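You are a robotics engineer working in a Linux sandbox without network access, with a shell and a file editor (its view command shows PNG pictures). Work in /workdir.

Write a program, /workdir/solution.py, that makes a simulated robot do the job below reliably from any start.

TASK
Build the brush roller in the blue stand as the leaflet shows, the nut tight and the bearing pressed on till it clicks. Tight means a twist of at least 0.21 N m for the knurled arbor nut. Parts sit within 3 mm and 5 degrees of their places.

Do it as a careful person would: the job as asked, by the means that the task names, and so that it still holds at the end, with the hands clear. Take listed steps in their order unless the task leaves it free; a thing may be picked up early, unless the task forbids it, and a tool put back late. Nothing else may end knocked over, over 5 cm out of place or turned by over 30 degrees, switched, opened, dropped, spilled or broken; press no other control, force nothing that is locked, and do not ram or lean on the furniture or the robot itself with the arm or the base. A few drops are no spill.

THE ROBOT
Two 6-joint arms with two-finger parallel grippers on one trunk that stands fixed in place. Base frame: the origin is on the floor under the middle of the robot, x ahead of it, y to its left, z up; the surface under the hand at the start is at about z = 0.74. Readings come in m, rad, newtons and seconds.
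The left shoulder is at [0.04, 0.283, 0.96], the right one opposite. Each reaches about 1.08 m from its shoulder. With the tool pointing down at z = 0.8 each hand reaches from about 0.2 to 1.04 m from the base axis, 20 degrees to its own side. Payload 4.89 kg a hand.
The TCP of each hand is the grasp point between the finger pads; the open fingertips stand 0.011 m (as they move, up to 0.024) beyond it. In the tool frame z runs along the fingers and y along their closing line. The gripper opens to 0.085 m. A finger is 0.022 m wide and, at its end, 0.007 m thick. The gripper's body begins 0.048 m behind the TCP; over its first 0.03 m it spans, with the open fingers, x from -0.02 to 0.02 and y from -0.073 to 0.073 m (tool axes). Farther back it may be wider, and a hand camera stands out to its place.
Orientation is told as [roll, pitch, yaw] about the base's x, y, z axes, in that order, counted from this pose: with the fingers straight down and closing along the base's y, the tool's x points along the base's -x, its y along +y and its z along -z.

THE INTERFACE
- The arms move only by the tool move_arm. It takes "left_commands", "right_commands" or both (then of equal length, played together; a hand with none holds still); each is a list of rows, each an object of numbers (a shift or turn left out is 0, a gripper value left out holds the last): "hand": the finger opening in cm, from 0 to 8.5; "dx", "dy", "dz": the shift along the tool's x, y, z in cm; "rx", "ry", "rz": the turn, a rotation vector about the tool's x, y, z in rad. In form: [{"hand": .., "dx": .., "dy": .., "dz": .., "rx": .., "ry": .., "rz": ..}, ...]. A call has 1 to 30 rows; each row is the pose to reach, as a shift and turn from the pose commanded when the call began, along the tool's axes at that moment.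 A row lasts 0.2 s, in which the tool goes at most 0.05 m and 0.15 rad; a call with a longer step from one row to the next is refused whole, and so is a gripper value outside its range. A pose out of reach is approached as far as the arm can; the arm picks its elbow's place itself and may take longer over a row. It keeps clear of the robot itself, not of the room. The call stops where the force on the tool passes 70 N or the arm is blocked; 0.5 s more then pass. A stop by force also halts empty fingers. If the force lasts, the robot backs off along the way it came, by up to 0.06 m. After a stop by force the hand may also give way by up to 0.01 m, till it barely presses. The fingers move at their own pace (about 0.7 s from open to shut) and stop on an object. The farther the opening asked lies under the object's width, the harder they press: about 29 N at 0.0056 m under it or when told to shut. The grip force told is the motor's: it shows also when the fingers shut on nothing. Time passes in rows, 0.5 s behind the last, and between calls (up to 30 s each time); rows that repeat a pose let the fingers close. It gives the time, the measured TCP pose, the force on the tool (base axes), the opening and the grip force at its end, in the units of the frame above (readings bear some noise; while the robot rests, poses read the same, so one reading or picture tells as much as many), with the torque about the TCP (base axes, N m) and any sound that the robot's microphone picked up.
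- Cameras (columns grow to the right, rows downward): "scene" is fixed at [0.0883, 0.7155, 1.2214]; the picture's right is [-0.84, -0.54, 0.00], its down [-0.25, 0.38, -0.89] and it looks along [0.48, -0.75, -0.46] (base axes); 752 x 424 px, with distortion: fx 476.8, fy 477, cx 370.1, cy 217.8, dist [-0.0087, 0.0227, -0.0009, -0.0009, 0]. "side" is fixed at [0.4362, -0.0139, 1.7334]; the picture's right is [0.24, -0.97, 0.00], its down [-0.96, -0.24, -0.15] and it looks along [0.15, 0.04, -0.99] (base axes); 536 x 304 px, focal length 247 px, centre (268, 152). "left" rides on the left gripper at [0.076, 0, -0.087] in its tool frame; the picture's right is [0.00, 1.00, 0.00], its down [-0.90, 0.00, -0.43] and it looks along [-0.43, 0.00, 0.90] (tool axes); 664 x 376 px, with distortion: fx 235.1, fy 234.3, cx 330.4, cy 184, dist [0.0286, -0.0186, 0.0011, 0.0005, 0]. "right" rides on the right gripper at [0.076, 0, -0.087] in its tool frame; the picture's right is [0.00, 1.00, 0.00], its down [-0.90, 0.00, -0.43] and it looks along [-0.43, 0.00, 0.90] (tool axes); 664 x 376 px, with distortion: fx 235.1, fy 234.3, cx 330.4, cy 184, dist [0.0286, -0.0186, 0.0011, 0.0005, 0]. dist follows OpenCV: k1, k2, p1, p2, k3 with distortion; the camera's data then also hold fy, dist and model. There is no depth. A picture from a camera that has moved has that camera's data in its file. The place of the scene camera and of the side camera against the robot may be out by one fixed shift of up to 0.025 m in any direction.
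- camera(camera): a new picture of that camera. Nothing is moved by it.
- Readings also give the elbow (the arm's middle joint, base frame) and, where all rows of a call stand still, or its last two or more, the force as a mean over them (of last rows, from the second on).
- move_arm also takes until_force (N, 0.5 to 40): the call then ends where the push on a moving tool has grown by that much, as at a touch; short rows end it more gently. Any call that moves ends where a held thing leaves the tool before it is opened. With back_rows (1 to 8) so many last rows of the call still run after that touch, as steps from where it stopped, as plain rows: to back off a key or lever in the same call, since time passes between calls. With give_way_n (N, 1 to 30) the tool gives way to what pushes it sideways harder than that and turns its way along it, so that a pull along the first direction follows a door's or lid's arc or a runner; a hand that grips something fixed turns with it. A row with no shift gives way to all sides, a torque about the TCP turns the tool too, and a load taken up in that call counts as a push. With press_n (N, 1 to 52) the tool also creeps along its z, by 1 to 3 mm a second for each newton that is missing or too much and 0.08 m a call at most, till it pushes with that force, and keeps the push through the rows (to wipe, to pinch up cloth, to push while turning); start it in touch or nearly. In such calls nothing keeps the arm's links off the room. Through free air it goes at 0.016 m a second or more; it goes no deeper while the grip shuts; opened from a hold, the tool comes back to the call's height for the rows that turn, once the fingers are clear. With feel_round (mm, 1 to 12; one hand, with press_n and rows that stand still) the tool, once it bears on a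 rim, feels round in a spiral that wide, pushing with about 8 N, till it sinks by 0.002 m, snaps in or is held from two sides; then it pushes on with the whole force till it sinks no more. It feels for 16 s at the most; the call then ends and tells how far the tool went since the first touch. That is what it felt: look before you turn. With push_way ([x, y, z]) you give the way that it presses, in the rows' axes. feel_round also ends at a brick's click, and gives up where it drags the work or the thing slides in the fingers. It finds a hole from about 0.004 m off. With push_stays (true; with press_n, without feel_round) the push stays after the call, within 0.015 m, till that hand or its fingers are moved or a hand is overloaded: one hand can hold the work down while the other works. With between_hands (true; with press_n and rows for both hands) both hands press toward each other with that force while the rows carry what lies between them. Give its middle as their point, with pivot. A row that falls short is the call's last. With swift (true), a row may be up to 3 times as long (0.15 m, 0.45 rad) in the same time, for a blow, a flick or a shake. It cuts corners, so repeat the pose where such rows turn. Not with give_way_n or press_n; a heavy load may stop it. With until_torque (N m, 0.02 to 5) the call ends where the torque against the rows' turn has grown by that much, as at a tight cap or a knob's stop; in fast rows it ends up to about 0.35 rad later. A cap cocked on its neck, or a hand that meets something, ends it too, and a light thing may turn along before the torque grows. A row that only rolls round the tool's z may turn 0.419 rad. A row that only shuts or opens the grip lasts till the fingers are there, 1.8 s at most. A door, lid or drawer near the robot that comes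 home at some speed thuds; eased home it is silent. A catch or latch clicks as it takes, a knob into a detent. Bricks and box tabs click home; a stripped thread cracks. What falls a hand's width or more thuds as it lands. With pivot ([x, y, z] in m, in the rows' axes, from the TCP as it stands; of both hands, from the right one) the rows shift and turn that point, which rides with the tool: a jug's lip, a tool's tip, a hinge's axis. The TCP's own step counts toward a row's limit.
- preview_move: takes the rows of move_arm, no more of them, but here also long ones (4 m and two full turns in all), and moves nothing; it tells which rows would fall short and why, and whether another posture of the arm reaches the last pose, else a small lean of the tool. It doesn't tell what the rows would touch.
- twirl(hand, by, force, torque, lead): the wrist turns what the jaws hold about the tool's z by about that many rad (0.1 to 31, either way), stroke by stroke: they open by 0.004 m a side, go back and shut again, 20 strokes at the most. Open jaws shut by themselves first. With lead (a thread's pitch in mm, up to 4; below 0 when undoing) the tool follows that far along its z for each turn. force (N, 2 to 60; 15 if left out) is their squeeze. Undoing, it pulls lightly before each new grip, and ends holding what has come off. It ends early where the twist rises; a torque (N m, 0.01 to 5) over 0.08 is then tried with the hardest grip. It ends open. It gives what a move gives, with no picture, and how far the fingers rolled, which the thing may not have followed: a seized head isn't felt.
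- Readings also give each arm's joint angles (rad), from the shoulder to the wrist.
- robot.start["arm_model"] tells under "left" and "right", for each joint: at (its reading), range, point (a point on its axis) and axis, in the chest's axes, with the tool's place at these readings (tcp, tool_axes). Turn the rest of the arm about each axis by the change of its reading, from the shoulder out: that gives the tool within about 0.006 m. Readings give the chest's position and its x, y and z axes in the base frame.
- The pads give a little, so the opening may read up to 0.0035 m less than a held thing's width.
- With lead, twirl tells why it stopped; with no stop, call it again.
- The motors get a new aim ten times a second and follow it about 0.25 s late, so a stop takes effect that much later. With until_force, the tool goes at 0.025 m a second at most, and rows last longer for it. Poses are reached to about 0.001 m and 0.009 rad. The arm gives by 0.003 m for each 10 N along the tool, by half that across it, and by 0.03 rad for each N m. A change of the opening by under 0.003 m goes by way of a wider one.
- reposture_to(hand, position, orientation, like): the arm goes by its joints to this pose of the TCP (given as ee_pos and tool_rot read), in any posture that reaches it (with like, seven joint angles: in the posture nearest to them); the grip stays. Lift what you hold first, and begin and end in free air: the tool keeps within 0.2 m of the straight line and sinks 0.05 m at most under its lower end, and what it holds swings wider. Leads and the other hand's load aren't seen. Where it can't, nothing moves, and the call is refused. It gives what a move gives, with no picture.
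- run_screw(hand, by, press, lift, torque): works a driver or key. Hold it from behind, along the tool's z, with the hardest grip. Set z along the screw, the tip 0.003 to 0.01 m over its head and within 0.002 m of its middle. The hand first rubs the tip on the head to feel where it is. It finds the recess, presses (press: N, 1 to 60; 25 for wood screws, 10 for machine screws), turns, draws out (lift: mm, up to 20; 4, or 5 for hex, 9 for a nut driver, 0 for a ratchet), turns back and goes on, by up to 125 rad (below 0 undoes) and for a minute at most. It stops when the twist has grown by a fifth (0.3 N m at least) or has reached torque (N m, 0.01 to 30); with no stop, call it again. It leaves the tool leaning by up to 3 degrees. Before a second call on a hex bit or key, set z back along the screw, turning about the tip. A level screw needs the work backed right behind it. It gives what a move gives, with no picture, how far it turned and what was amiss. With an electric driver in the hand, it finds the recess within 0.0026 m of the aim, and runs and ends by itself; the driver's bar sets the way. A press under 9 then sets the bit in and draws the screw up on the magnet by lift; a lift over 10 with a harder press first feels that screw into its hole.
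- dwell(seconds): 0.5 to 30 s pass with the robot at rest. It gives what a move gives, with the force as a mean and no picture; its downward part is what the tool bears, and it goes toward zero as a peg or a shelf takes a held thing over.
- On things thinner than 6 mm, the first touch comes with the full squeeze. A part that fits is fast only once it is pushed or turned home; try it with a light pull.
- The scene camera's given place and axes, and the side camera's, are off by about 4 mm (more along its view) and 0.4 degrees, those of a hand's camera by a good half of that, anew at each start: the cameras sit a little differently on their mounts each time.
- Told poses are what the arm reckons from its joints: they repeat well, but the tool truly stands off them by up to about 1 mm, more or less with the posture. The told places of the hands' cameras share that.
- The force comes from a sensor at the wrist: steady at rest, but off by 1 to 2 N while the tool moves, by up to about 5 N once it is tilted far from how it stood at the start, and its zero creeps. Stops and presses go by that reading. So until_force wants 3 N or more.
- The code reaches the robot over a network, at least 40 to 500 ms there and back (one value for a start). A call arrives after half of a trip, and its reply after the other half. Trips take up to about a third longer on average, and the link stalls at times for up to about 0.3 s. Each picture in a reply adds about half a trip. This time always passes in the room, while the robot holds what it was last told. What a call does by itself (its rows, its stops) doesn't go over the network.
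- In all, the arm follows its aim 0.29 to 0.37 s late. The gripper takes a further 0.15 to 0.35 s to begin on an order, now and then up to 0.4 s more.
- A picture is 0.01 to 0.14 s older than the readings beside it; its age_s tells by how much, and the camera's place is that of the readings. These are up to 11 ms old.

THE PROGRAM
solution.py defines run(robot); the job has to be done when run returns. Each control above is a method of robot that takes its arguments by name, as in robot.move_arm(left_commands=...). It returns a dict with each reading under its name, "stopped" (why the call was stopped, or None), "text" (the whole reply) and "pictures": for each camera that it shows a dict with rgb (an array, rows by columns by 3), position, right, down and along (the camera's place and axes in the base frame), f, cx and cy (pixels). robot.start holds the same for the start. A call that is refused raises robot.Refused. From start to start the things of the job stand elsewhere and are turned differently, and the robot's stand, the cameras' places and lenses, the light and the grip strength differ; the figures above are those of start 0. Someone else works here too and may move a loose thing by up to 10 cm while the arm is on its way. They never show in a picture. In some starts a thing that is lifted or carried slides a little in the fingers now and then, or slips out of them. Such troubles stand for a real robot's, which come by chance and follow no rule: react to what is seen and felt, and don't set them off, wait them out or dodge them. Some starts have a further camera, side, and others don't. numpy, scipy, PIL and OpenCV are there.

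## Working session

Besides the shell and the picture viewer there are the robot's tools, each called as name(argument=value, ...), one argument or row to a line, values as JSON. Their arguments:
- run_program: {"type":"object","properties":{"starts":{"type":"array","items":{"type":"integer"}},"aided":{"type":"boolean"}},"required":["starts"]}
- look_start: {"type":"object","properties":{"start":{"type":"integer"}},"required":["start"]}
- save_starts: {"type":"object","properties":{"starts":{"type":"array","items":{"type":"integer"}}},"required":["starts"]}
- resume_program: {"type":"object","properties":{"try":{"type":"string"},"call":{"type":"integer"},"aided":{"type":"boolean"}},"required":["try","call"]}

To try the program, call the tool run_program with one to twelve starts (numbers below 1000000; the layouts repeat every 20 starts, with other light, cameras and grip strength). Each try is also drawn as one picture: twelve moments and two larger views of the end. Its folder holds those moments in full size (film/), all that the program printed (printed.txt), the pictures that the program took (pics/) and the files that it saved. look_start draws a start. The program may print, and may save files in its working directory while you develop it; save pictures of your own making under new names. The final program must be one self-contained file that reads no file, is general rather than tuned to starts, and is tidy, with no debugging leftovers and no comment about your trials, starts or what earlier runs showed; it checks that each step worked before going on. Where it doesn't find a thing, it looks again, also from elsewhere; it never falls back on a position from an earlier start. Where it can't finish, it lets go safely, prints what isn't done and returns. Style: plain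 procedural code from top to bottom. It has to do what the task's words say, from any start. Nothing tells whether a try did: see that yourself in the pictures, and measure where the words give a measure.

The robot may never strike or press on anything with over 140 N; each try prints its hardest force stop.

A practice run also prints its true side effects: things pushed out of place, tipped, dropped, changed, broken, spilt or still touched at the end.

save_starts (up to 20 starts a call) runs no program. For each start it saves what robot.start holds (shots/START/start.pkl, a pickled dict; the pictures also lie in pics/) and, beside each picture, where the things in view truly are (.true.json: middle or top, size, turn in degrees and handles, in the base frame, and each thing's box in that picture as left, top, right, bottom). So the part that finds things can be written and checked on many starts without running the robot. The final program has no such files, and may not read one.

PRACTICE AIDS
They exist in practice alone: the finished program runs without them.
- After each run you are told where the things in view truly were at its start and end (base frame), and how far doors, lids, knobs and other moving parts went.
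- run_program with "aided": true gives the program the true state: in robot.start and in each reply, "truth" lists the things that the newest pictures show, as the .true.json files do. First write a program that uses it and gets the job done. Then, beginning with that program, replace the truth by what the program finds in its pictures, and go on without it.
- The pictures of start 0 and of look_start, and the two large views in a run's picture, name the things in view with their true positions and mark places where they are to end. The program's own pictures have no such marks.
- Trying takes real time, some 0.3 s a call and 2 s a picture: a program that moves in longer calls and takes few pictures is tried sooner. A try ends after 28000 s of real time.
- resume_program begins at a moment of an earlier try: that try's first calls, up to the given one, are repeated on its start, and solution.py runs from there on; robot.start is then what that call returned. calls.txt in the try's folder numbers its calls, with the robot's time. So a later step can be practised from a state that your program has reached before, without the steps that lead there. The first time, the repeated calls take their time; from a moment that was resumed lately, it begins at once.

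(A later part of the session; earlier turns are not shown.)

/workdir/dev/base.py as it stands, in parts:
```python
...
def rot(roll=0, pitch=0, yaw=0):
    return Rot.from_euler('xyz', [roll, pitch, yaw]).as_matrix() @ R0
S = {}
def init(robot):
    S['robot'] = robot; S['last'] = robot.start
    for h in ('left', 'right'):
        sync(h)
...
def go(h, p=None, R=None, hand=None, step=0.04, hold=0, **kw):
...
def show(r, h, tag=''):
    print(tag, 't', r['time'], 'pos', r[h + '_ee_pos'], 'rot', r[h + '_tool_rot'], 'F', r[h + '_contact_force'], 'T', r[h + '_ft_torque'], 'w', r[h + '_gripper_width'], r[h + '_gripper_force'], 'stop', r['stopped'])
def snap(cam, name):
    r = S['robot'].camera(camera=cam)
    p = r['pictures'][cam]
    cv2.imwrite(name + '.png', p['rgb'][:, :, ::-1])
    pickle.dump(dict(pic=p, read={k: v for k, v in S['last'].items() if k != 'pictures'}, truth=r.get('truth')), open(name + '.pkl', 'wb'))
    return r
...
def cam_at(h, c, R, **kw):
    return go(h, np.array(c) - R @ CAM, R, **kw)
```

run_program(
  starts=[6],
  aided=true,
)

```text
start 6: the program ran to its end; ended at 24 s after 21 calls; force stops 0; side effects: roller arbor is still touched; picture: runs/004_start6/film.png
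truly, at the start (base frame, m): arbor middle [0.67, 0.26, 0.839], turned -78.0 degrees; arbor flange middle [0.503, -0.024, 0.745], turned -121.0 degrees; steel wheel brush middle [0.442, -0.322, 0.75], turned 100.0 degrees; spacer ring middle [0.696, 0.178, 0.745], turned -85.0 degrees; brass wheel brush middle [0.754, 0.095, 0.75], turned 126.0 degrees; spacer ring middle [0.744, 0.301, 0.745], turned 82.0 degrees; nylon wheel brush middle [0.509, -0.148, 0.75], turned -148.0 degrees; arbor flange middle [0.568, 0.398, 0.745], turned 88.0 degrees; knurled arbor nut middle [0.81, -0.315, 0.747], turned -94.0 degrees; ball bearing middle [0.691, -0.093, 0.745], turned 50.0 degrees; leaflet middle [0.931, 0.079, 0.873], turned -89.0 degrees
truly, at the end (base frame, m): arbor middle [0.62, 0.181, 1.014], turned -107.0 degrees; arbor flange middle [0.503, -0.024, 0.745], turned -121.0 degrees; steel wheel brush middle [0.442, -0.322, 0.75], turned 100.0 degrees; spacer ring middle [0.696, 0.178, 0.745], turned -85.0 degrees; brass wheel brush middle [0.754, 0.095, 0.75], turned 126.0 degrees; spacer ring middle [0.744, 0.301, 0.745], turned 82.0 degrees; nylon wheel brush middle [0.509, -0.148, 0.75], turned -148.0 degrees; arbor flange middle [0.568, 0.398, 0.745], turned 88.0 degrees; knurled arbor nut middle [0.81, -0.315, 0.747], turned -94.0 degrees; ball bearing middle [0.691, -0.093, 0.745], turned 50.0 degrees; leaflet middle [0.931, 0.079, 0.873], turned -89.0 degrees
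 t 1.5 pos [0.6699, 0.26, 0.9999] rot [-0.002, 0.002, 0.0] F [0.3, -0.4, -0.4] T [0.06, 0.04, 0.01] w 0.0504 0.1 stop None
 t 3.3 pos [0.67, 0.2601, 0.9498] rot [-0.002, 0.0, 0.0] F [0.2, -0.4, 0.7] T [0.07, 0.01, 0.01] w 0.0504 0.2 stop None
 t 5.0 pos [0.6703, 0.26, 0.8949] rot [-0.002, 0.0, 0.0] F [0.1, -0.2, 0.1] T [0.03, 0.02, 0.0] w 0.0504 0.1 stop None
 t 7.1 pos [0.6702, 0.26, 0.895] rot [-0.002, -0.002, 0.0] F [0.4, 0.4, 0.4] T [-0.07, 0.03, -0.01] w 0.0157 32.6 stop None
time: 7.1
left_ee_pos: [0.6702, 0.26, 0.895]
left_tool_rot: [-0.002, -0.002, 0.0]
left_contact_force: [0.4, 0.4, 0.4]
left_mean force: [0.34, 0.47, 0.51]
left_ft_torque: [-0.07, 0.03, -0.01]
left_gripper_width: 0.0157
left_gripper_force: 32.6
left_joint angles: [0.042, 0.445, 0.0, 1.681, 2.128, 1.569, 0.042]
left_elbow: [0.2431, 0.4051, 1.3442]
right_ee_pos: [0.5955, -0.3827, 1.0485]
right_tool_rot: [-0.002, 0.0, 0.002]
right_contact_force: [0.3, -0.1, -0.2]
right_mean force: [0.1, -0.05, -0.37]
right_ft_torque: [0.03, 0.03, -0.01]
right_gripper_width: 0.0851
right_gripper_force: 0.0
right_joint angles: [-0.182, 0.093, 0.0, 1.717, 1.81, 1.573, -0.183]
right_elbow: [0.1001, -0.42, 1.383]
left joints allow a turn about the tool's z of: [2.967, -2.967]
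chest position: [0.0, -0.0001, 0.9599]
chest axes: [[1.0, 0.0, 0.0], [0.0, 1.0, 0.0], [0.0, 0.0, 1.0]]
 t 9.4 pos [0.6698, 0.2601, 0.94] rot [-0.002, 0.0, 0.0] F [0.1, 0.3, -2.6] T [-0.05, 0.01, 0.0] w 0.0157 32.7 stop None
 t 11.1 pos [0.62, 0.1994, 1.0496] rot [-0.002, 0.0, 0.0] F [0.5, 0.4, -2.3] T [-0.06, 0.08, -0.01] w 0.0157 32.6 stop None
every row is in reach
 t 17.3 pos [0.6142, 0.1403, 0.9557] rot [-0.007, -0.894, 1.277] F [-1.9, -4.6, -1.9] T [0.68, -0.21, -0.07] w 0.0851 0.1 stop None
 t 18.8 pos [0.6197, 0.18, 1.0693] rot [-0.002, 0.0, 0.0] F [0.2, 0.3, -2.5] T [-0.06, 0.03, -0.01] w 0.0157 32.9 stop None
 t 21.0 pos [0.6199, 0.1802, 1.0697] rot [0.0, 0.0, 0.502] F [-0.2, 0.2, -2.7] T [-0.04, -0.03, -0.02] w 0.0157 32.9 stop None
 t 23.9 pos [0.6201, 0.1802, 1.0699] rot [-0.002, 0.0, -0.501] F [0.3, -0.3, -2.1] T [0.05, 0.04, -0.01] w 0.0157 33.3 stop None
```

```bash
cd /workdir; cat > dev/mont.py <<'EOF'
import sys,cv2,numpy as np
# usage: mont.py out scale cols flip files...
out,sc,cols,flip=sys.argv[1],float(sys.argv[2]),int(sys.argv[3]),int(sys.argv[4])
ims=[]
for n in sys.argv[5:]:
    im=cv2.imread(n)
    if flip: im=im[::-1,::-1]
    im=cv2.resize(im,None,fx=sc,fy=sc,interpolation=cv2.INTER_CUBIC if sc>=1 else cv2.INTER_AREA)
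    cv2.putText(im,'/'.join(n.split('/')[-2:]),(4,16),0,0.5,(0,255,255),1)
    ims.append(im)
h=max(i.shape[0] for i in ims); w=max(i.shape[1] for i in ims)
ims=[cv2.copyMakeBorder(i,0,h-i.shape[0],0,w-i.shape[1],0) for i in ims]
while len(ims)%cols: ims.append(np.zeros_like(ims[0]))
cv2.imwrite(out,np.vstack([np.hstack(ims[i:i+cols]) for i in range(0,len(ims),cols)]))
EOF
cd runs/004_start6; python3 ../../dev/mont.py ../../pics/a.png 1.4 2 1 top0.png top1.png top3.png ../003_start6/stand0.png end0.png end2.png
```

```text
(no output)
```

View /workdir/pics/a.png

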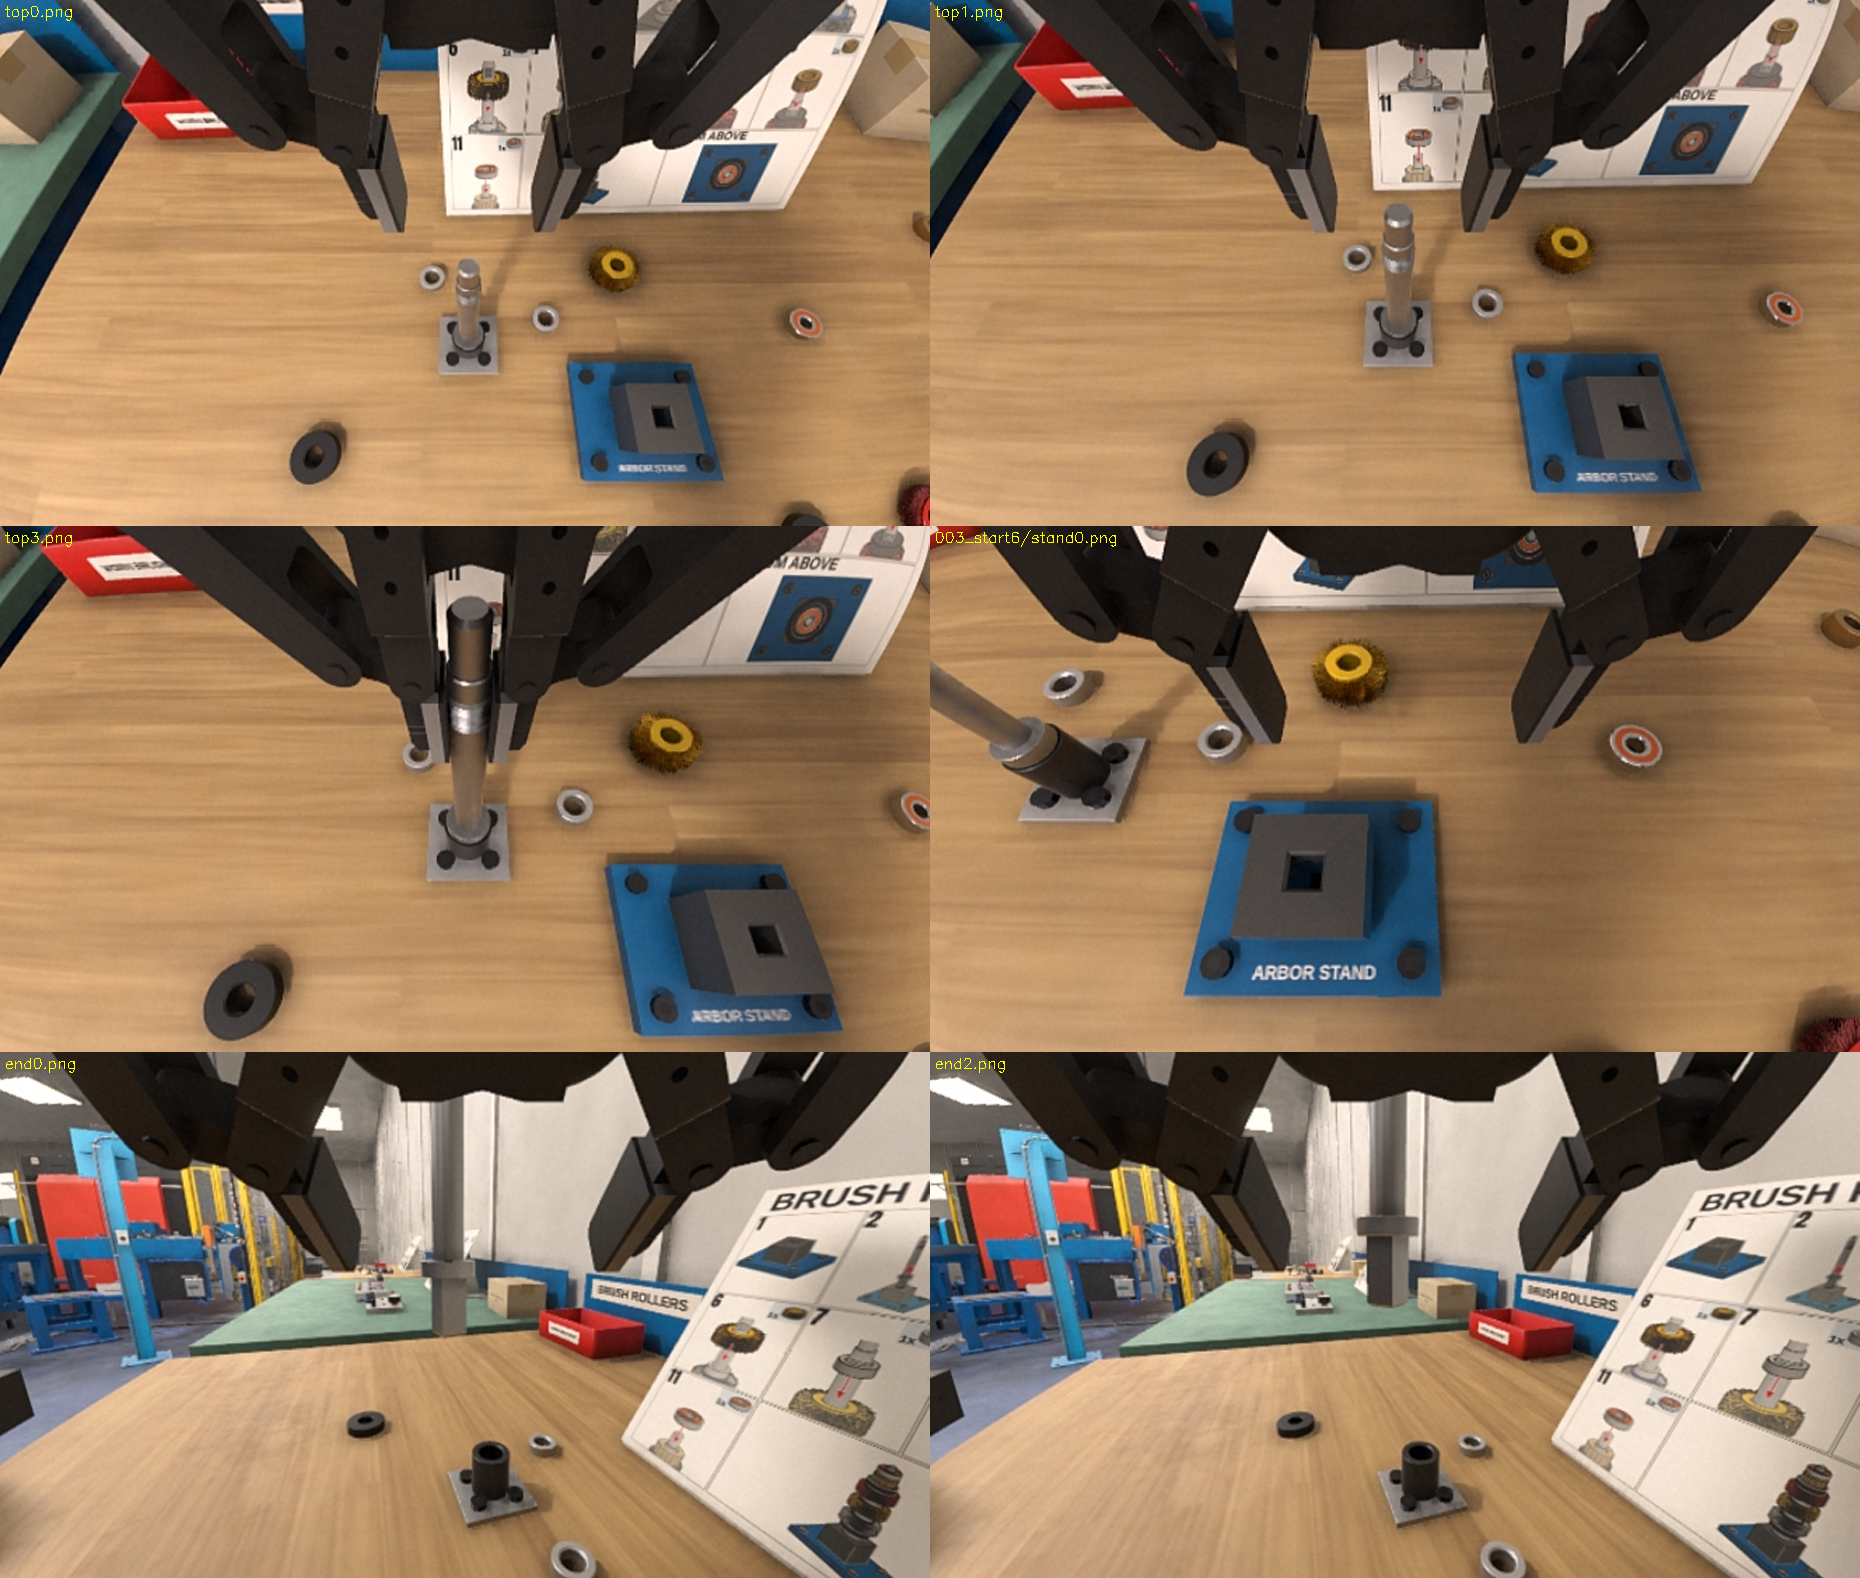

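```bash
cd /workdir/runs/004_start6; python3 -c "
import cv2,numpy as np
ims=[cv2.imread(n+'.png')[::-1,::-1][90:220,280:380] for n in ('end0','end1','end2','end3')]
a=np.hstack([cv2.resize(i,None,fx=4.5,fy=4.5,interpolation=cv2.INTER_CUBIC) for i in ims])
b=cv2.resize(cv2.imread('../003_start6/arbor0.png')[::-1,::-1][85:215,285:385],None,fx=4.5,fy=4.5,interpolation=cv2.INTER_CUBIC)
c=cv2.resize(cv2.imread('../003_start6/stand0.png')[::-1,::-1][185:315,215:315],None,fx=4.5,fy=4.5,interpolation=cv2.INTER_CUBIC)
d=cv2.resize(cv2.imread('top3.png')[::-1,::-1][40:170,285:385],None,fx=4.5,fy=4.5,interpolation=cv2.INTER_CUBIC)
e=cv2.resize(cv2.imread('../003_start6/leaf3.png')[::-1,::-1][230:360,130:230],None,fx=4.5,fy=4.5,interpolation=cv2.INTER_CUBIC)
cv2.imwrite('../../pics/a.png',np.vstack([a,np.hstack([b,c,d,e])]))
"
```

```text
(no output)
```

View /workdir/pics/a.png

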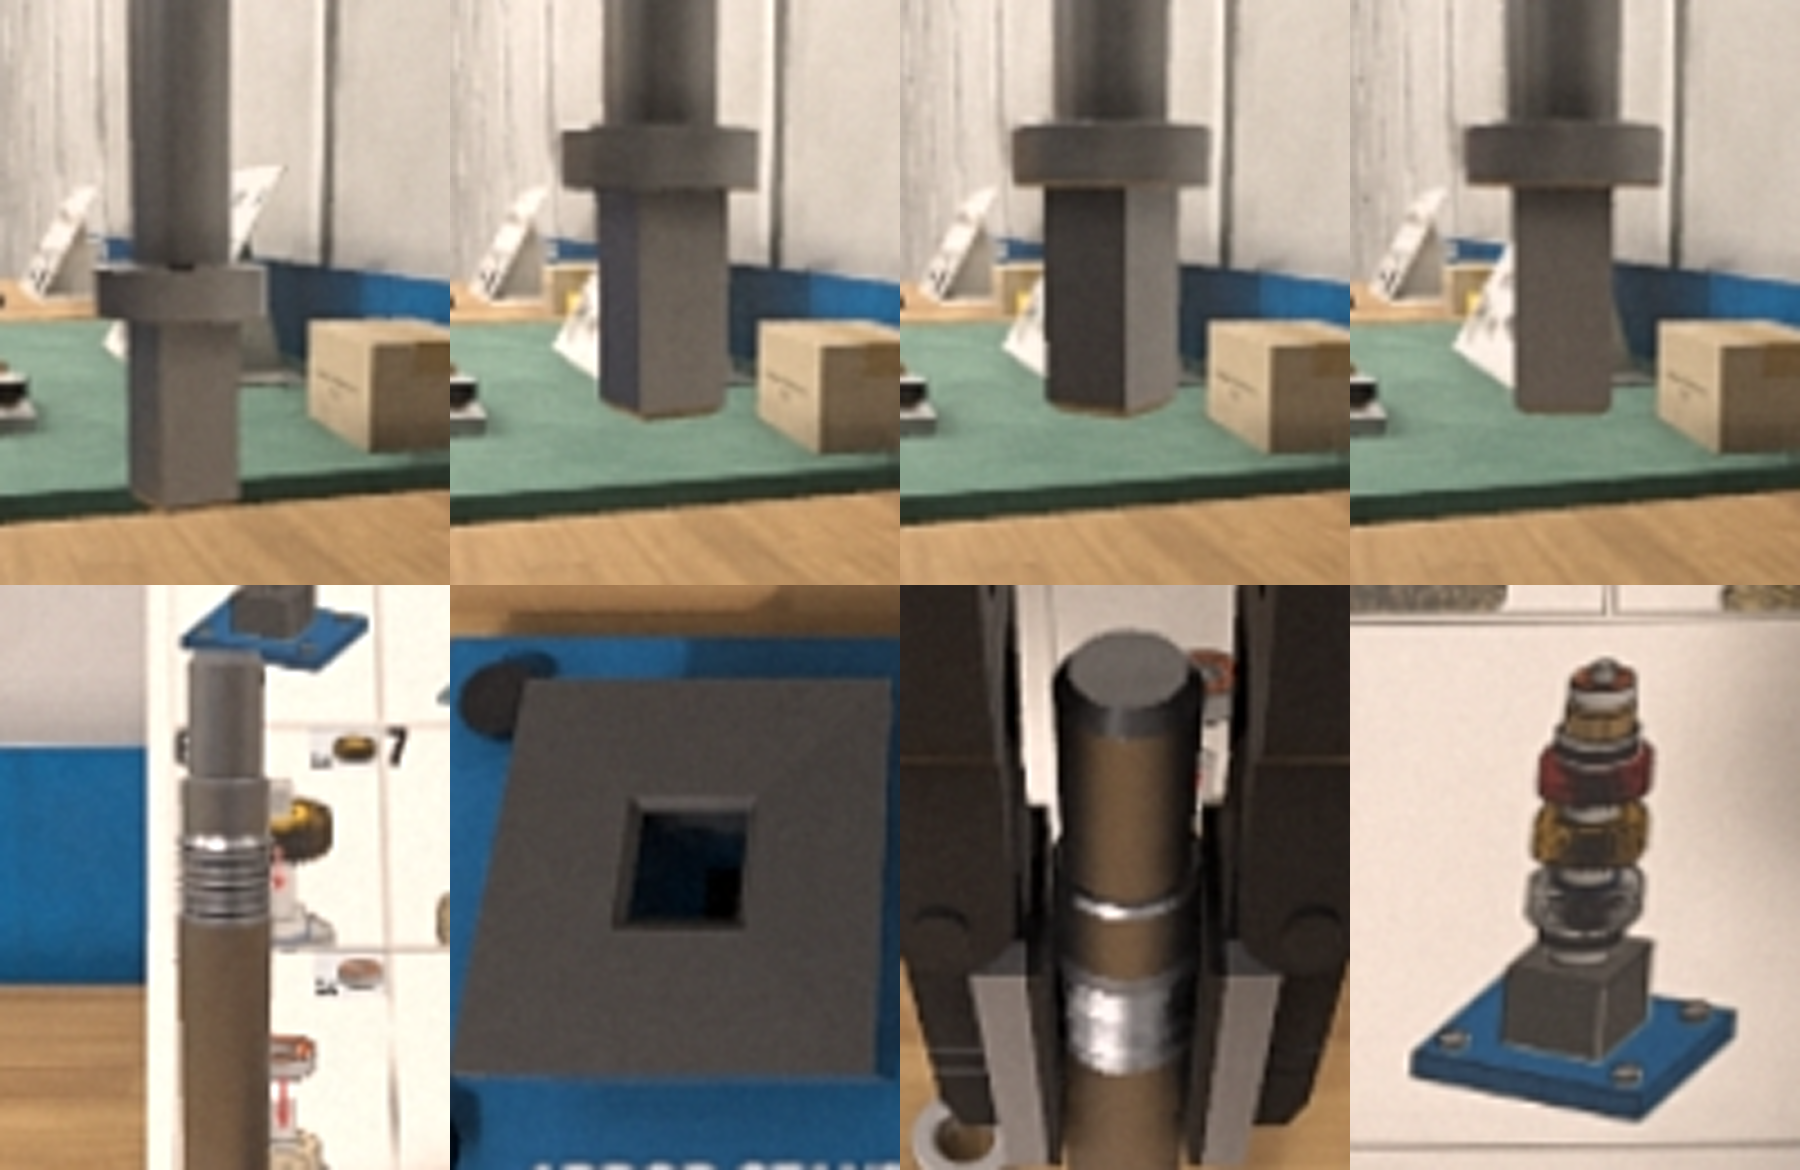

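```bash
cd /workdir; cat > dev/geo.py <<'EOF'
import numpy as np, cv2, pickle
def axes(p): return np.array([p['right'],p['down'],p['along']],float)
def Kd(p): return np.array([[p['f'],0,p['cx']],[0,p.get('fy',p['f']),p['cy']],[0,0,1]],float), np.array(p.get('dist',np.zeros(5)),float)
def proj(p,X):
    X=np.asarray(X,float); c=(X-p['position'])@axes(p).T
    x=c[...,0]/c[...,2]; y=c[...,1]/c[...,2]
    K,d=Kd(p); r2=x*x+y*y; k=1+d[0]*r2+d[1]*r2*r2+d[4]*r2**3
    xd=x*k+2*d[2]*x*y+d[3]*(r2+2*x*x); yd=y*k+d[2]*(r2+2*y*y)+2*d[3]*x*y
    return np.stack([K[0,0]*xd+K[0,2],K[1,1]*yd+K[1,2]],-1)
def ray(p,uv):
    K,d=Kd(p); n=cv2.undistortPoints(np.array(uv,float).reshape(-1,1,2),K,d).reshape(-1,2)
    return np.c_[n,np.ones(len(n))]@axes(p)
def onz(p,uv,z):
    r=ray(p,uv); return p['position']+r*((z-p['position'][2])/r[:,2])[:,None]
def ortho(p,o,u,v,res):
    # o origin, u, v full-extent vectors
    nu=int(np.linalg.norm(u)/res); nv=int(np.linalg.norm(v)/res)
    a,b=np.meshgrid((np.arange(nu)+.5)/nu,(np.arange(nv)+.5)/nv)
    X=np.array(o)+a[...,None]*np.array(u)+b[...,None]*np.array(v)
    uv=proj(p,X).astype(np.float32)
    return cv2.remap(p['rgb'],uv[...,0],uv[...,1],cv2.INTER_CUBIC)
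def load(n): return pickle.load(open(n,'rb'))['pic']
EOF
python3 - <<'EOF'
import sys; sys.path.insert(0,'dev')
from geo import *
a=load('runs/003_start6/arbor0.pkl'); e=load('runs/004_start6/end3.pkl'); t=load('runs/004_start6/top3.pkl')
def grid(im,z0,res):
    im=im.copy()
    for k in range(0,int(im.shape[0]*res*1000),5):
        y=int(k/1000/res); cv2.line(im,(0,y),(12,y),(0,255,0),1); cv2.putText(im,'%.0f'%(z0*1000-k),(14,y+4),0,0.35,(0,255,0),1)
    return im
A=grid(ortho(a,[0.67,0.285,0.94],[0,-0.05,0],[0,0,-0.2],0.0002),0.94,0.0002)
d=np.array([np.cos(-.3),np.sin(-.3),0])
B=grid(ortho(e,np.array([0.62,0.18,0.94+0.175])-d*0.025,d*0.05,[0,0,-0.2],0.0002),0.94,0.0002)
C=grid(ortho(t,[0.67,0.285,0.94],[0,-0.05,0],[0,0,-0.2],0.0002),0.94,0.0002)
s=load('runs/003_start6/stand0.pkl'); s2=load('runs/004_start6/top3.pkl'); s3=load('runs/003_start6/arbor0.pkl')
rows=[]
for z in (0.752,0.785,0.79):
    ims=[ortho(q,[0.69,0.15,z],[0,-0.14,0],[-0.14,0,0],0.00042) for q in (s,s2,s3)]
    rows.append(np.hstack(ims)[:333])
D=np.vstack(rows); D=cv2.copyMakeBorder(D,0,A.shape[0]-D.shape[0],0,0,0)
cv2.imwrite('pics/a.png',np.hstack([A,B,C,D])[:,:,::-1])
EOF
```

```text
(no output)
```

View /workdir/pics/a.png

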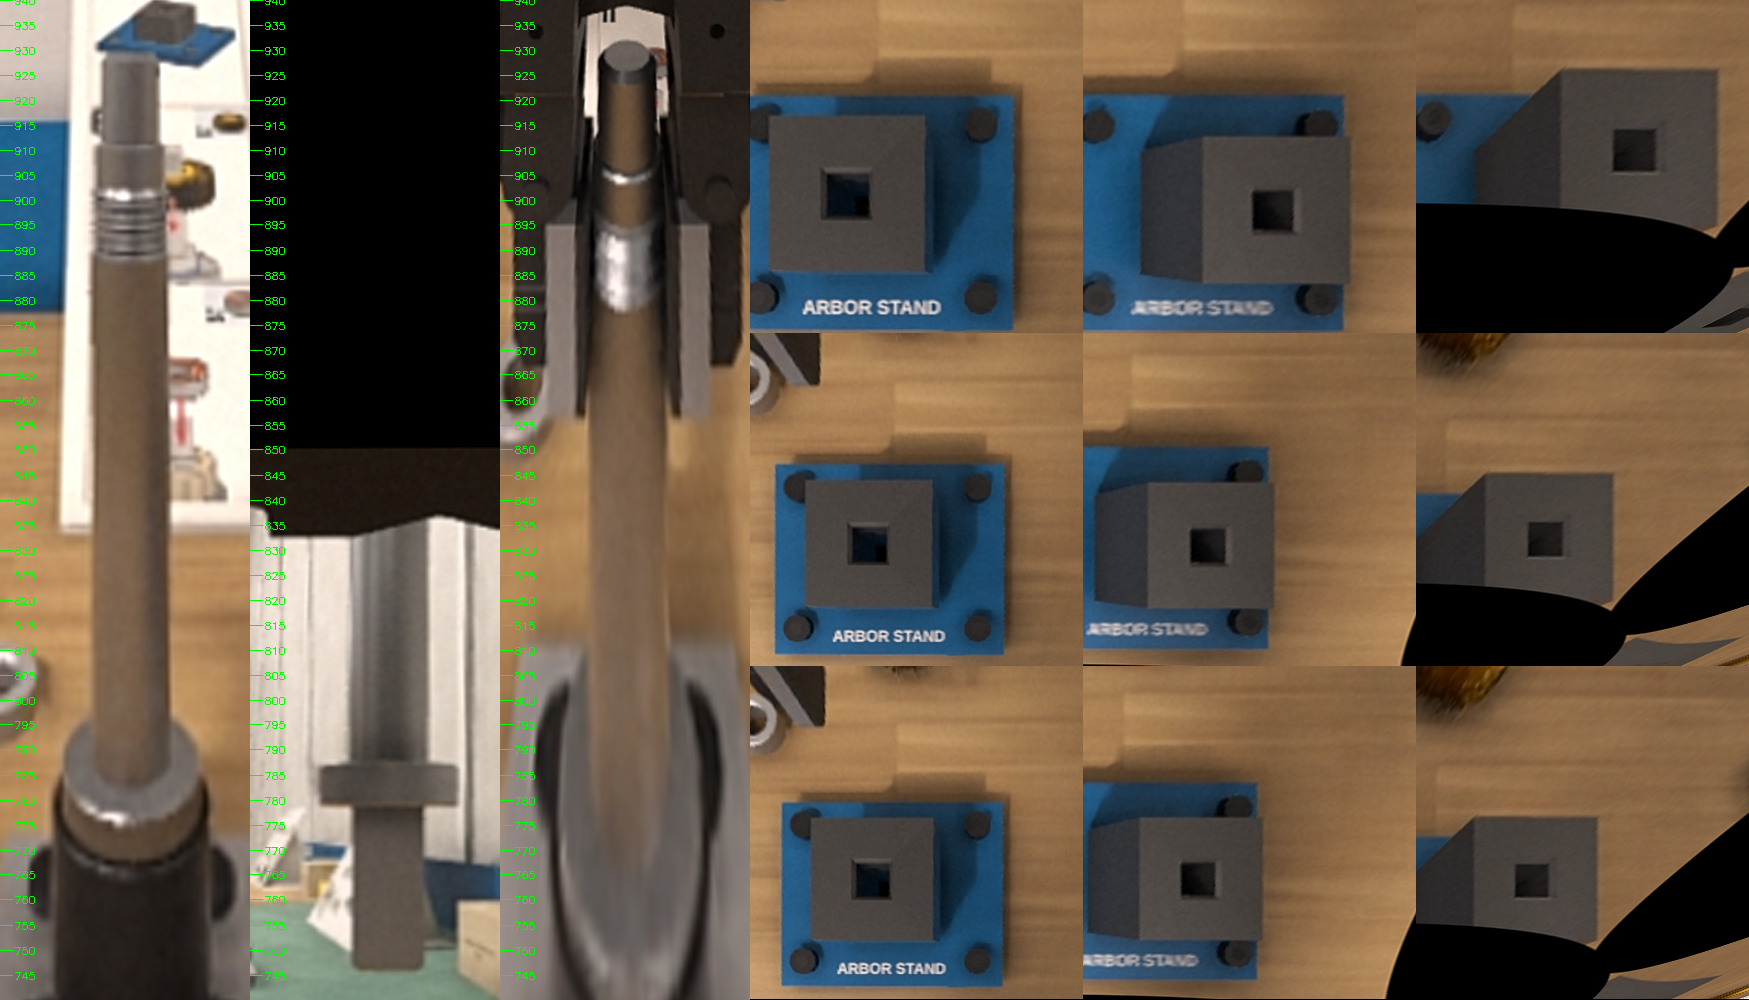

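```bash
cd /workdir; cat >> dev/base.py <<'EOF'
def tip(w): return 0.011 + np.sqrt(0.0573**2 - (0.037 - (0.085 - w) / 2)**2) - 0.0437
def said(r):
    for l in r['text'].split('\n'):
        if not l.startswith(('left', 'right', 'chest', 'time', 'truth')): print('   >>', l[:300])
def truth(name=None):
    r = S['robot'].camera(camera='scene')
    for t in r['truth']:
        if name is None or name in t['name']: print('   ', t)
EOF
cat dev/base.py > solution.py; cat >> solution.py <<'EOF'
def run(robot):
    init(robot)
    h = 'left'
    r = go(h, [0.55, 0.3, 0.8], rot(), hand=0.042); show(r, h)
    r = go(h, [0.55, 0.3, 0.75], rot(), step=0.002, until_force=4); show(r, h, 'table'); said(r)
    print(tip(0.042))
    go(h, [0.55, 0.3, 1.0])
    r = go(h, [0.67, 0.26, 1.0], rot(), hand=0.05)
    r = go(h, [0.67, 0.26, 0.895], rot(), hand=0.05)
    r = go(h, hand=0.0); show(r, h)
    r = go(h, [0.67, 0.26, 0.95], step=0.01); show(r, h)
    r = go(h, [0.6, 0.1, 0.95], rot(0, 0, np.radians(-12)), step=0.02); show(r, h)
    go('right', [0.6, -0.15, 1.0], rot(0, 0, np.pi / 2))
    r = cam_at('right', [0.6, -0.04, 0.84], rot(0, -0.6, np.pi / 2)); show(r, 'right'); snap('right', 'ins0')
    for z in (0.941, 0.937, 0.934, 0.92, 0.90):
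        r = go(h, [0.6, 0.1, z], step=0.002, until_force=8); show(r, h, z); said(r)
    snap('right', 'ins1'); truth('arbor')
    r = go(h, hand=0.05); show(r, h); said(r); truth('arbor')
    r = go(h, [0.6, 0.1, 0.98], rot()); snap('left', 'ins2')
    go('right', [0.55, -0.25, 1.0], rot(0, 0, 0))
    # flange
    go(h, [0.568, 0.398, 0.98], hand=0.06)
    go(h, [0.568, 0.398, 0.80]); snap(h, 'fl0')
    z = 0.742 + tip(0.042)
    go(h, [0.568, 0.398, z], step=0.01); snap(h, 'fl1')
    r = go(h, hand=0.0); show(r, h)
    go(h, [0.568, 0.398, 0.98]); 
    r = go(h, [0.6, 0.1, 0.98]); snap(h, 'fl2'); truth('flange')
    for zz in (0.965, 0.955, 0.94, 0.93, 0.92, 0.91, 0.90, 0.89, 0.88):
        r = go(h, [0.6, 0.1, zz], step=0.002, until_force=5); show(r, h, zz); said(r)
        if r['stopped']: break
    snap(h, 'fl3')
    r = go(h, hand=0.06, hold=3); show(r, h); said(r)
    go(h, [0.6, 0.1, 1.0]); snap(h, 'fl4'); truth('arbor')
EOF
```

```text
(no output)
```

run_program(
  starts=[6],
  aided=true,
)

```text
start 6: the program ran to its end; ended at 81 s after 46 calls; force stops 0; side effects: none; picture: runs/005_start6/film.png
truly, at the start (base frame, m): arbor middle [0.67, 0.26, 0.839], turned -78.0 degrees; arbor flange middle [0.503, -0.024, 0.745], turned -121.0 degrees; steel wheel brush middle [0.442, -0.322, 0.75], turned 100.0 degrees; spacer ring middle [0.696, 0.178, 0.745], turned -85.0 degrees; brass wheel brush middle [0.754, 0.095, 0.75], turned 126.0 degrees; spacer ring middle [0.744, 0.301, 0.745], turned 82.0 degrees; nylon wheel brush middle [0.509, -0.148, 0.75], turned -148.0 degrees; arbor flange middle [0.568, 0.398, 0.745], turned 88.0 degrees; knurled arbor nut middle [0.81, -0.315, 0.747], turned -94.0 degrees; ball bearing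 middle [0.691, -0.093, 0.745], turned 50.0 degrees; leaflet middle [0.931, 0.079, 0.873], turned -89.0 degrees
truly, at the end (base frame, m): arbor middle [0.6, 0.1, 0.849], turned -90.0 degrees; arbor flange middle [0.503, -0.024, 0.745], turned -121.0 degrees; steel wheel brush middle [0.442, -0.322, 0.75], turned 100.0 degrees; spacer ring middle [0.696, 0.178, 0.745], turned -85.0 degrees; brass wheel brush middle [0.754, 0.095, 0.75], turned 126.0 degrees; spacer ring middle [0.744, 0.301, 0.745], turned 82.0 degrees; nylon wheel brush middle [0.509, -0.148, 0.75], turned -148.0 degrees; arbor flange middle [0.6, 0.1, 0.803], turned 87.0 degrees; knurled arbor nut middle [0.81, -0.315, 0.747], turned -94.0 degrees; ball bearing middle [0.691, -0.093, 0.745], turned 50.0 degrees; leaflet middle [0.931, 0.079, 0.873], turned -89.0 degrees
p_z': [0.74, 0.754]}
 t 53.1 pos [0.5695, 0.3982, 0.7646] rot [0.0, 0.0, -0.005] F [0.1, -0.2, 0.1] T [0.0, 0.02, 0.0] w 0.0419 32.9 stop None
    {'name': 'arbor flange', 'centre': [0.503, -0.024, 0.745], 'size': [0.042, 0.042, 0.011], 'yaw': -121.0, 'tilt': 0, 'foot_top_z': [0.74, 0.751]}
    {'name': 'arbor flange', 'centre': [0.599, 0.101, 0.961], 'size': [0.042, 0.042, 0.011], 'yaw': 88.0, 'tilt': 0, 'foot_top_z': [0.955, 0.966]}
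0.965 t 61.2 pos [0.6005, 0.1006, 0.9652] rot [0.0, 0.0, -0.005] F [-0.1, -0.1, -1.0] T [0.02, -0.02, 0.01] w 0.0419 32.0 stop None
0.955 t 63.3 pos [0.5997, 0.1, 0.9547] rot [0.0, 0.002, -0.005] F [-0.2, 0.1, -0.4] T [-0.01, -0.03, 0.0] w 0.0419 32.4 stop None
0.94 t 65.8 pos [0.5999, 0.1, 0.9399] rot [0.0, 0.0, -0.005] F [0.1, -0.2, -0.6] T [0.03, -0.03, 0.01] w 0.0419 33.4 stop None
0.93 t 67.7 pos [0.6001, 0.0997, 0.9301] rot [0.0, 0.002, -0.005] F [0.1, -0.6, -1.0] T [0.11, -0.05, 0.01] w 0.0419 32.3 stop None
0.92 t 69.9 pos [0.6003, 0.1, 0.92] rot [0.0, 0.002, -0.005] F [0.1, -0.1, -0.3] T [0.04, -0.04, 0.0] w 0.0419 32.9 stop None
0.91 t 72.0 pos [0.5998, 0.1001, 0.9098] rot [0.0, 0.0, -0.005] F [0.3, -0.9, -0.2] T [0.13, -0.03, 0.0] w 0.0419 32.3 stop None
0.9 t 74.0 pos [0.6, 0.1001, 0.9005] rot [0.0, 0.0, -0.005] F [-0.2, 0.8, -0.7] T [-0.08, -0.1, -0.01] w 0.0419 31.9 stop None
0.89 t 76.4 pos [0.6003, 0.0998, 0.8917] rot [0.0, 0.002, -0.005] F [0.2, -0.6, 0.5] T [0.1, -0.01, 0.01] w 0.0419 32.1 stop stopped in row 6 (left hand): the force on the tool changed by as much as was asked; the commanded pose now lies on the row's line, as far along as the tool got
   >> stopped in row 6 (left hand): the force on the tool changed by as much as was asked; the commanded pose now lies on the row's line, as far along as the tool got
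 t 78.9 pos [0.6003, 0.0997, 0.8917] rot [0.0, 0.002, -0.005] F [0.3, -0.6, 0.0] T [0.09, 0.03, 0.01] w 0.0599 0.1 stop None
    {'name': 'arbor', 'centre': [0.6, 0.1, 0.849], 'size': [0.028, 0.028, 0.182], 'yaw': -90.0, 'tilt': 0, 'foot_top_z': [0.758, 0.94]}
    {'name': 'arbor flange', 'centre': [0.503, -0.024, 0.745], 'size': [0.042, 0.042, 0.011], 'yaw': -121.0, 'tilt': 0, 'foot_top_z': [0.74, 0.751]}
    {'name': 'arbor flange', 'centre': [0.6, 0.1, 0.803], 'size': [0.042, 0.042, 0.011], 'yaw': 87.0, 'tilt': 0, 'foot_top_z': [0.798, 0.809]}
    {'name': 'knurled arbor nut', 'centre': [0.81, -0.315, 0.747], 'size': [0.033, 0.033, 0.014], 'yaw': -94.0, 'tilt': 0, 'foot_top_z': [0.74, 0.754]}
```

```bash
cd /workdir/runs/005_start6; head -22 printed.txt | cut -c1-330; python3 ../../dev/mont.py ../../pics/a.png 1.3 2 1 ins0.png ins2.png fl0.png fl1.png fl2.png fl3.png
```

```text
 t 2.5 pos [0.5504, 0.3001, 0.8005] rot [-0.002, 0.0, 0.0] F [-0.5, 0.0, -0.4] T [0.01, -0.06, 0.0] w 0.0419 0.1 stop None
table t 7.7 pos [0.5503, 0.2998, 0.7622] rot [-0.002, 0.0, 0.0] F [-0.1, -0.5, 0.0] T [0.06, -0.04, -0.01] w 0.0419 0.1 stop stopped in row 22 (left hand): the force on the tool changed by as much as was asked; the commanded pose now lies on the row's line, as far along as the tool got
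   >> stopped in row 22 (left hand): the force on the tool changed by as much as was asked; the commanded pose now lies on the row's line, as far along as the tool got
0.02246375621728454
 t 14.8 pos [0.6697, 0.2604, 0.8948] rot [0.0, -0.002, 0.0] F [0.3, 0.4, 0.0] T [-0.05, 0.02, 0.0] w 0.0157 32.3 stop None
 t 16.9 pos [0.6697, 0.2601, 0.9495] rot [-0.002, -0.002, 0.0] F [0.4, 0.0, -2.5] T [0.0, 0.05, -0.01] w 0.0157 33.2 stop None
 t 19.6 pos [0.6002, 0.0997, 0.9496] rot [0.004, 0.0, -0.206] F [0.5, -0.8, -2.8] T [0.12, 0.08, 0.0] w 0.0157 32.9 stop None
 t 25.5 pos [0.6004, 0.0717, 0.8111] rot [0.002, -0.595, 1.574] F [-1.5, -3.1, -1.3] T [0.5, -0.18, -0.1] w 0.0851 0.0 stop None
0.941 t 27.8 pos [0.5998, 0.0999, 0.9403] rot [0.003, 0.0, -0.204] F [0.2, -0.2, -2.6] T [0.03, 0.03, 0.0] w 0.0157 33.4 stop None
0.937 t 29.1 pos [0.5998, 0.0997, 0.937] rot [0.003, 0.0, -0.204] F [0.4, 0.3, -2.4] T [-0.04, 0.06, -0.01] w 0.0157 32.8 stop None
0.934 t 30.4 pos [0.6, 0.0999, 0.9338] rot [0.003, 0.0, -0.204] F [-0.3, -0.2, -2.0] T [0.03, -0.05, 0.0] w 0.0157 32.7 stop None
0.92 t 32.8 pos [0.5999, 0.0999, 0.9197] rot [0.003, 0.002, -0.204] F [0.3, -0.2, -1.7] T [0.04, 0.05, 0.01] w 0.0157 32.7 stop None
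0.9 t 35.8 pos [0.6002, 0.0999, 0.9048] rot [0.003, 0.0, -0.204] F [0.2, 0.3, -1.9] T [-0.08, 0.02, 0.01] w 0.0157 33.1 stop stopped in row 10 (left hand): the force on the tool changed by as much as was asked; the commanded pose now lies on the row's line, as far along as the tool got
   >> stopped in row 10 (left hand): the force on the tool changed by as much as was asked; the commanded pose now lies on the row's line, as far along as the tool got
    {'name': 'arbor', 'centre': [0.6, 0.1, 0.849], 'size': [0.028, 0.028, 0.182], 'yaw': -90.0, 'tilt': 0, 'foot_top_z': [0.758, 0.94]}
    {'name': 'arbor flange', 'centre': [0.503, -0.024, 0.745], 'size': [0.042, 0.042, 0.011], 'yaw': -121.0, 'tilt': 0, 'foot_top_z': [0.74, 0.751]}
    {'name': 'arbor flange', 'centre': [0.568, 0.398, 0.745], 'size': [0.042, 0.042, 0.011], 'yaw': 88.0, 'tilt': 0, 'foot_top_z': [0.74, 0.751]}
    {'name': 'knurled arbor nut', 'centre': [0.81, -0.315, 0.747], 'size': [0.033, 0.033, 0.014], 'yaw': -94.0, 'tilt': 0, 'foot_top_z': [0.74, 0.754]}
 t 38.3 pos [0.601, 0.1032, 0.9051] rot [-0.002, -0.002, -0.206] F [2.2, 7.3, 1.3] T [-0.2, 0.11, 0.08] w 0.0488 0.1 stop None
    {'name': 'arbor', 'centre': [0.6, 0.1, 0.849], 'size': [0.028, 0.028, 0.182], 'yaw': -90.0, 'tilt': 0, 'foot_top_z': [0.758, 0.94]}
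    {'name': 'arbor flange', 'centre': [0.503, -0.024, 0.745], 'size': [0.042, 0.042, 0.011], 'yaw': -121.0, 'tilt': 0, 'foot_top_z': [0.74, 0.751]}
    {'name': 'arbor flange', 'centre': [0.568, 0.398, 0.745], 'size': [0.042, 0.042, 0.011], 'yaw': 88.0, 'tilt': 0, 'foot_top_z': [0.74, 0.751]}
```

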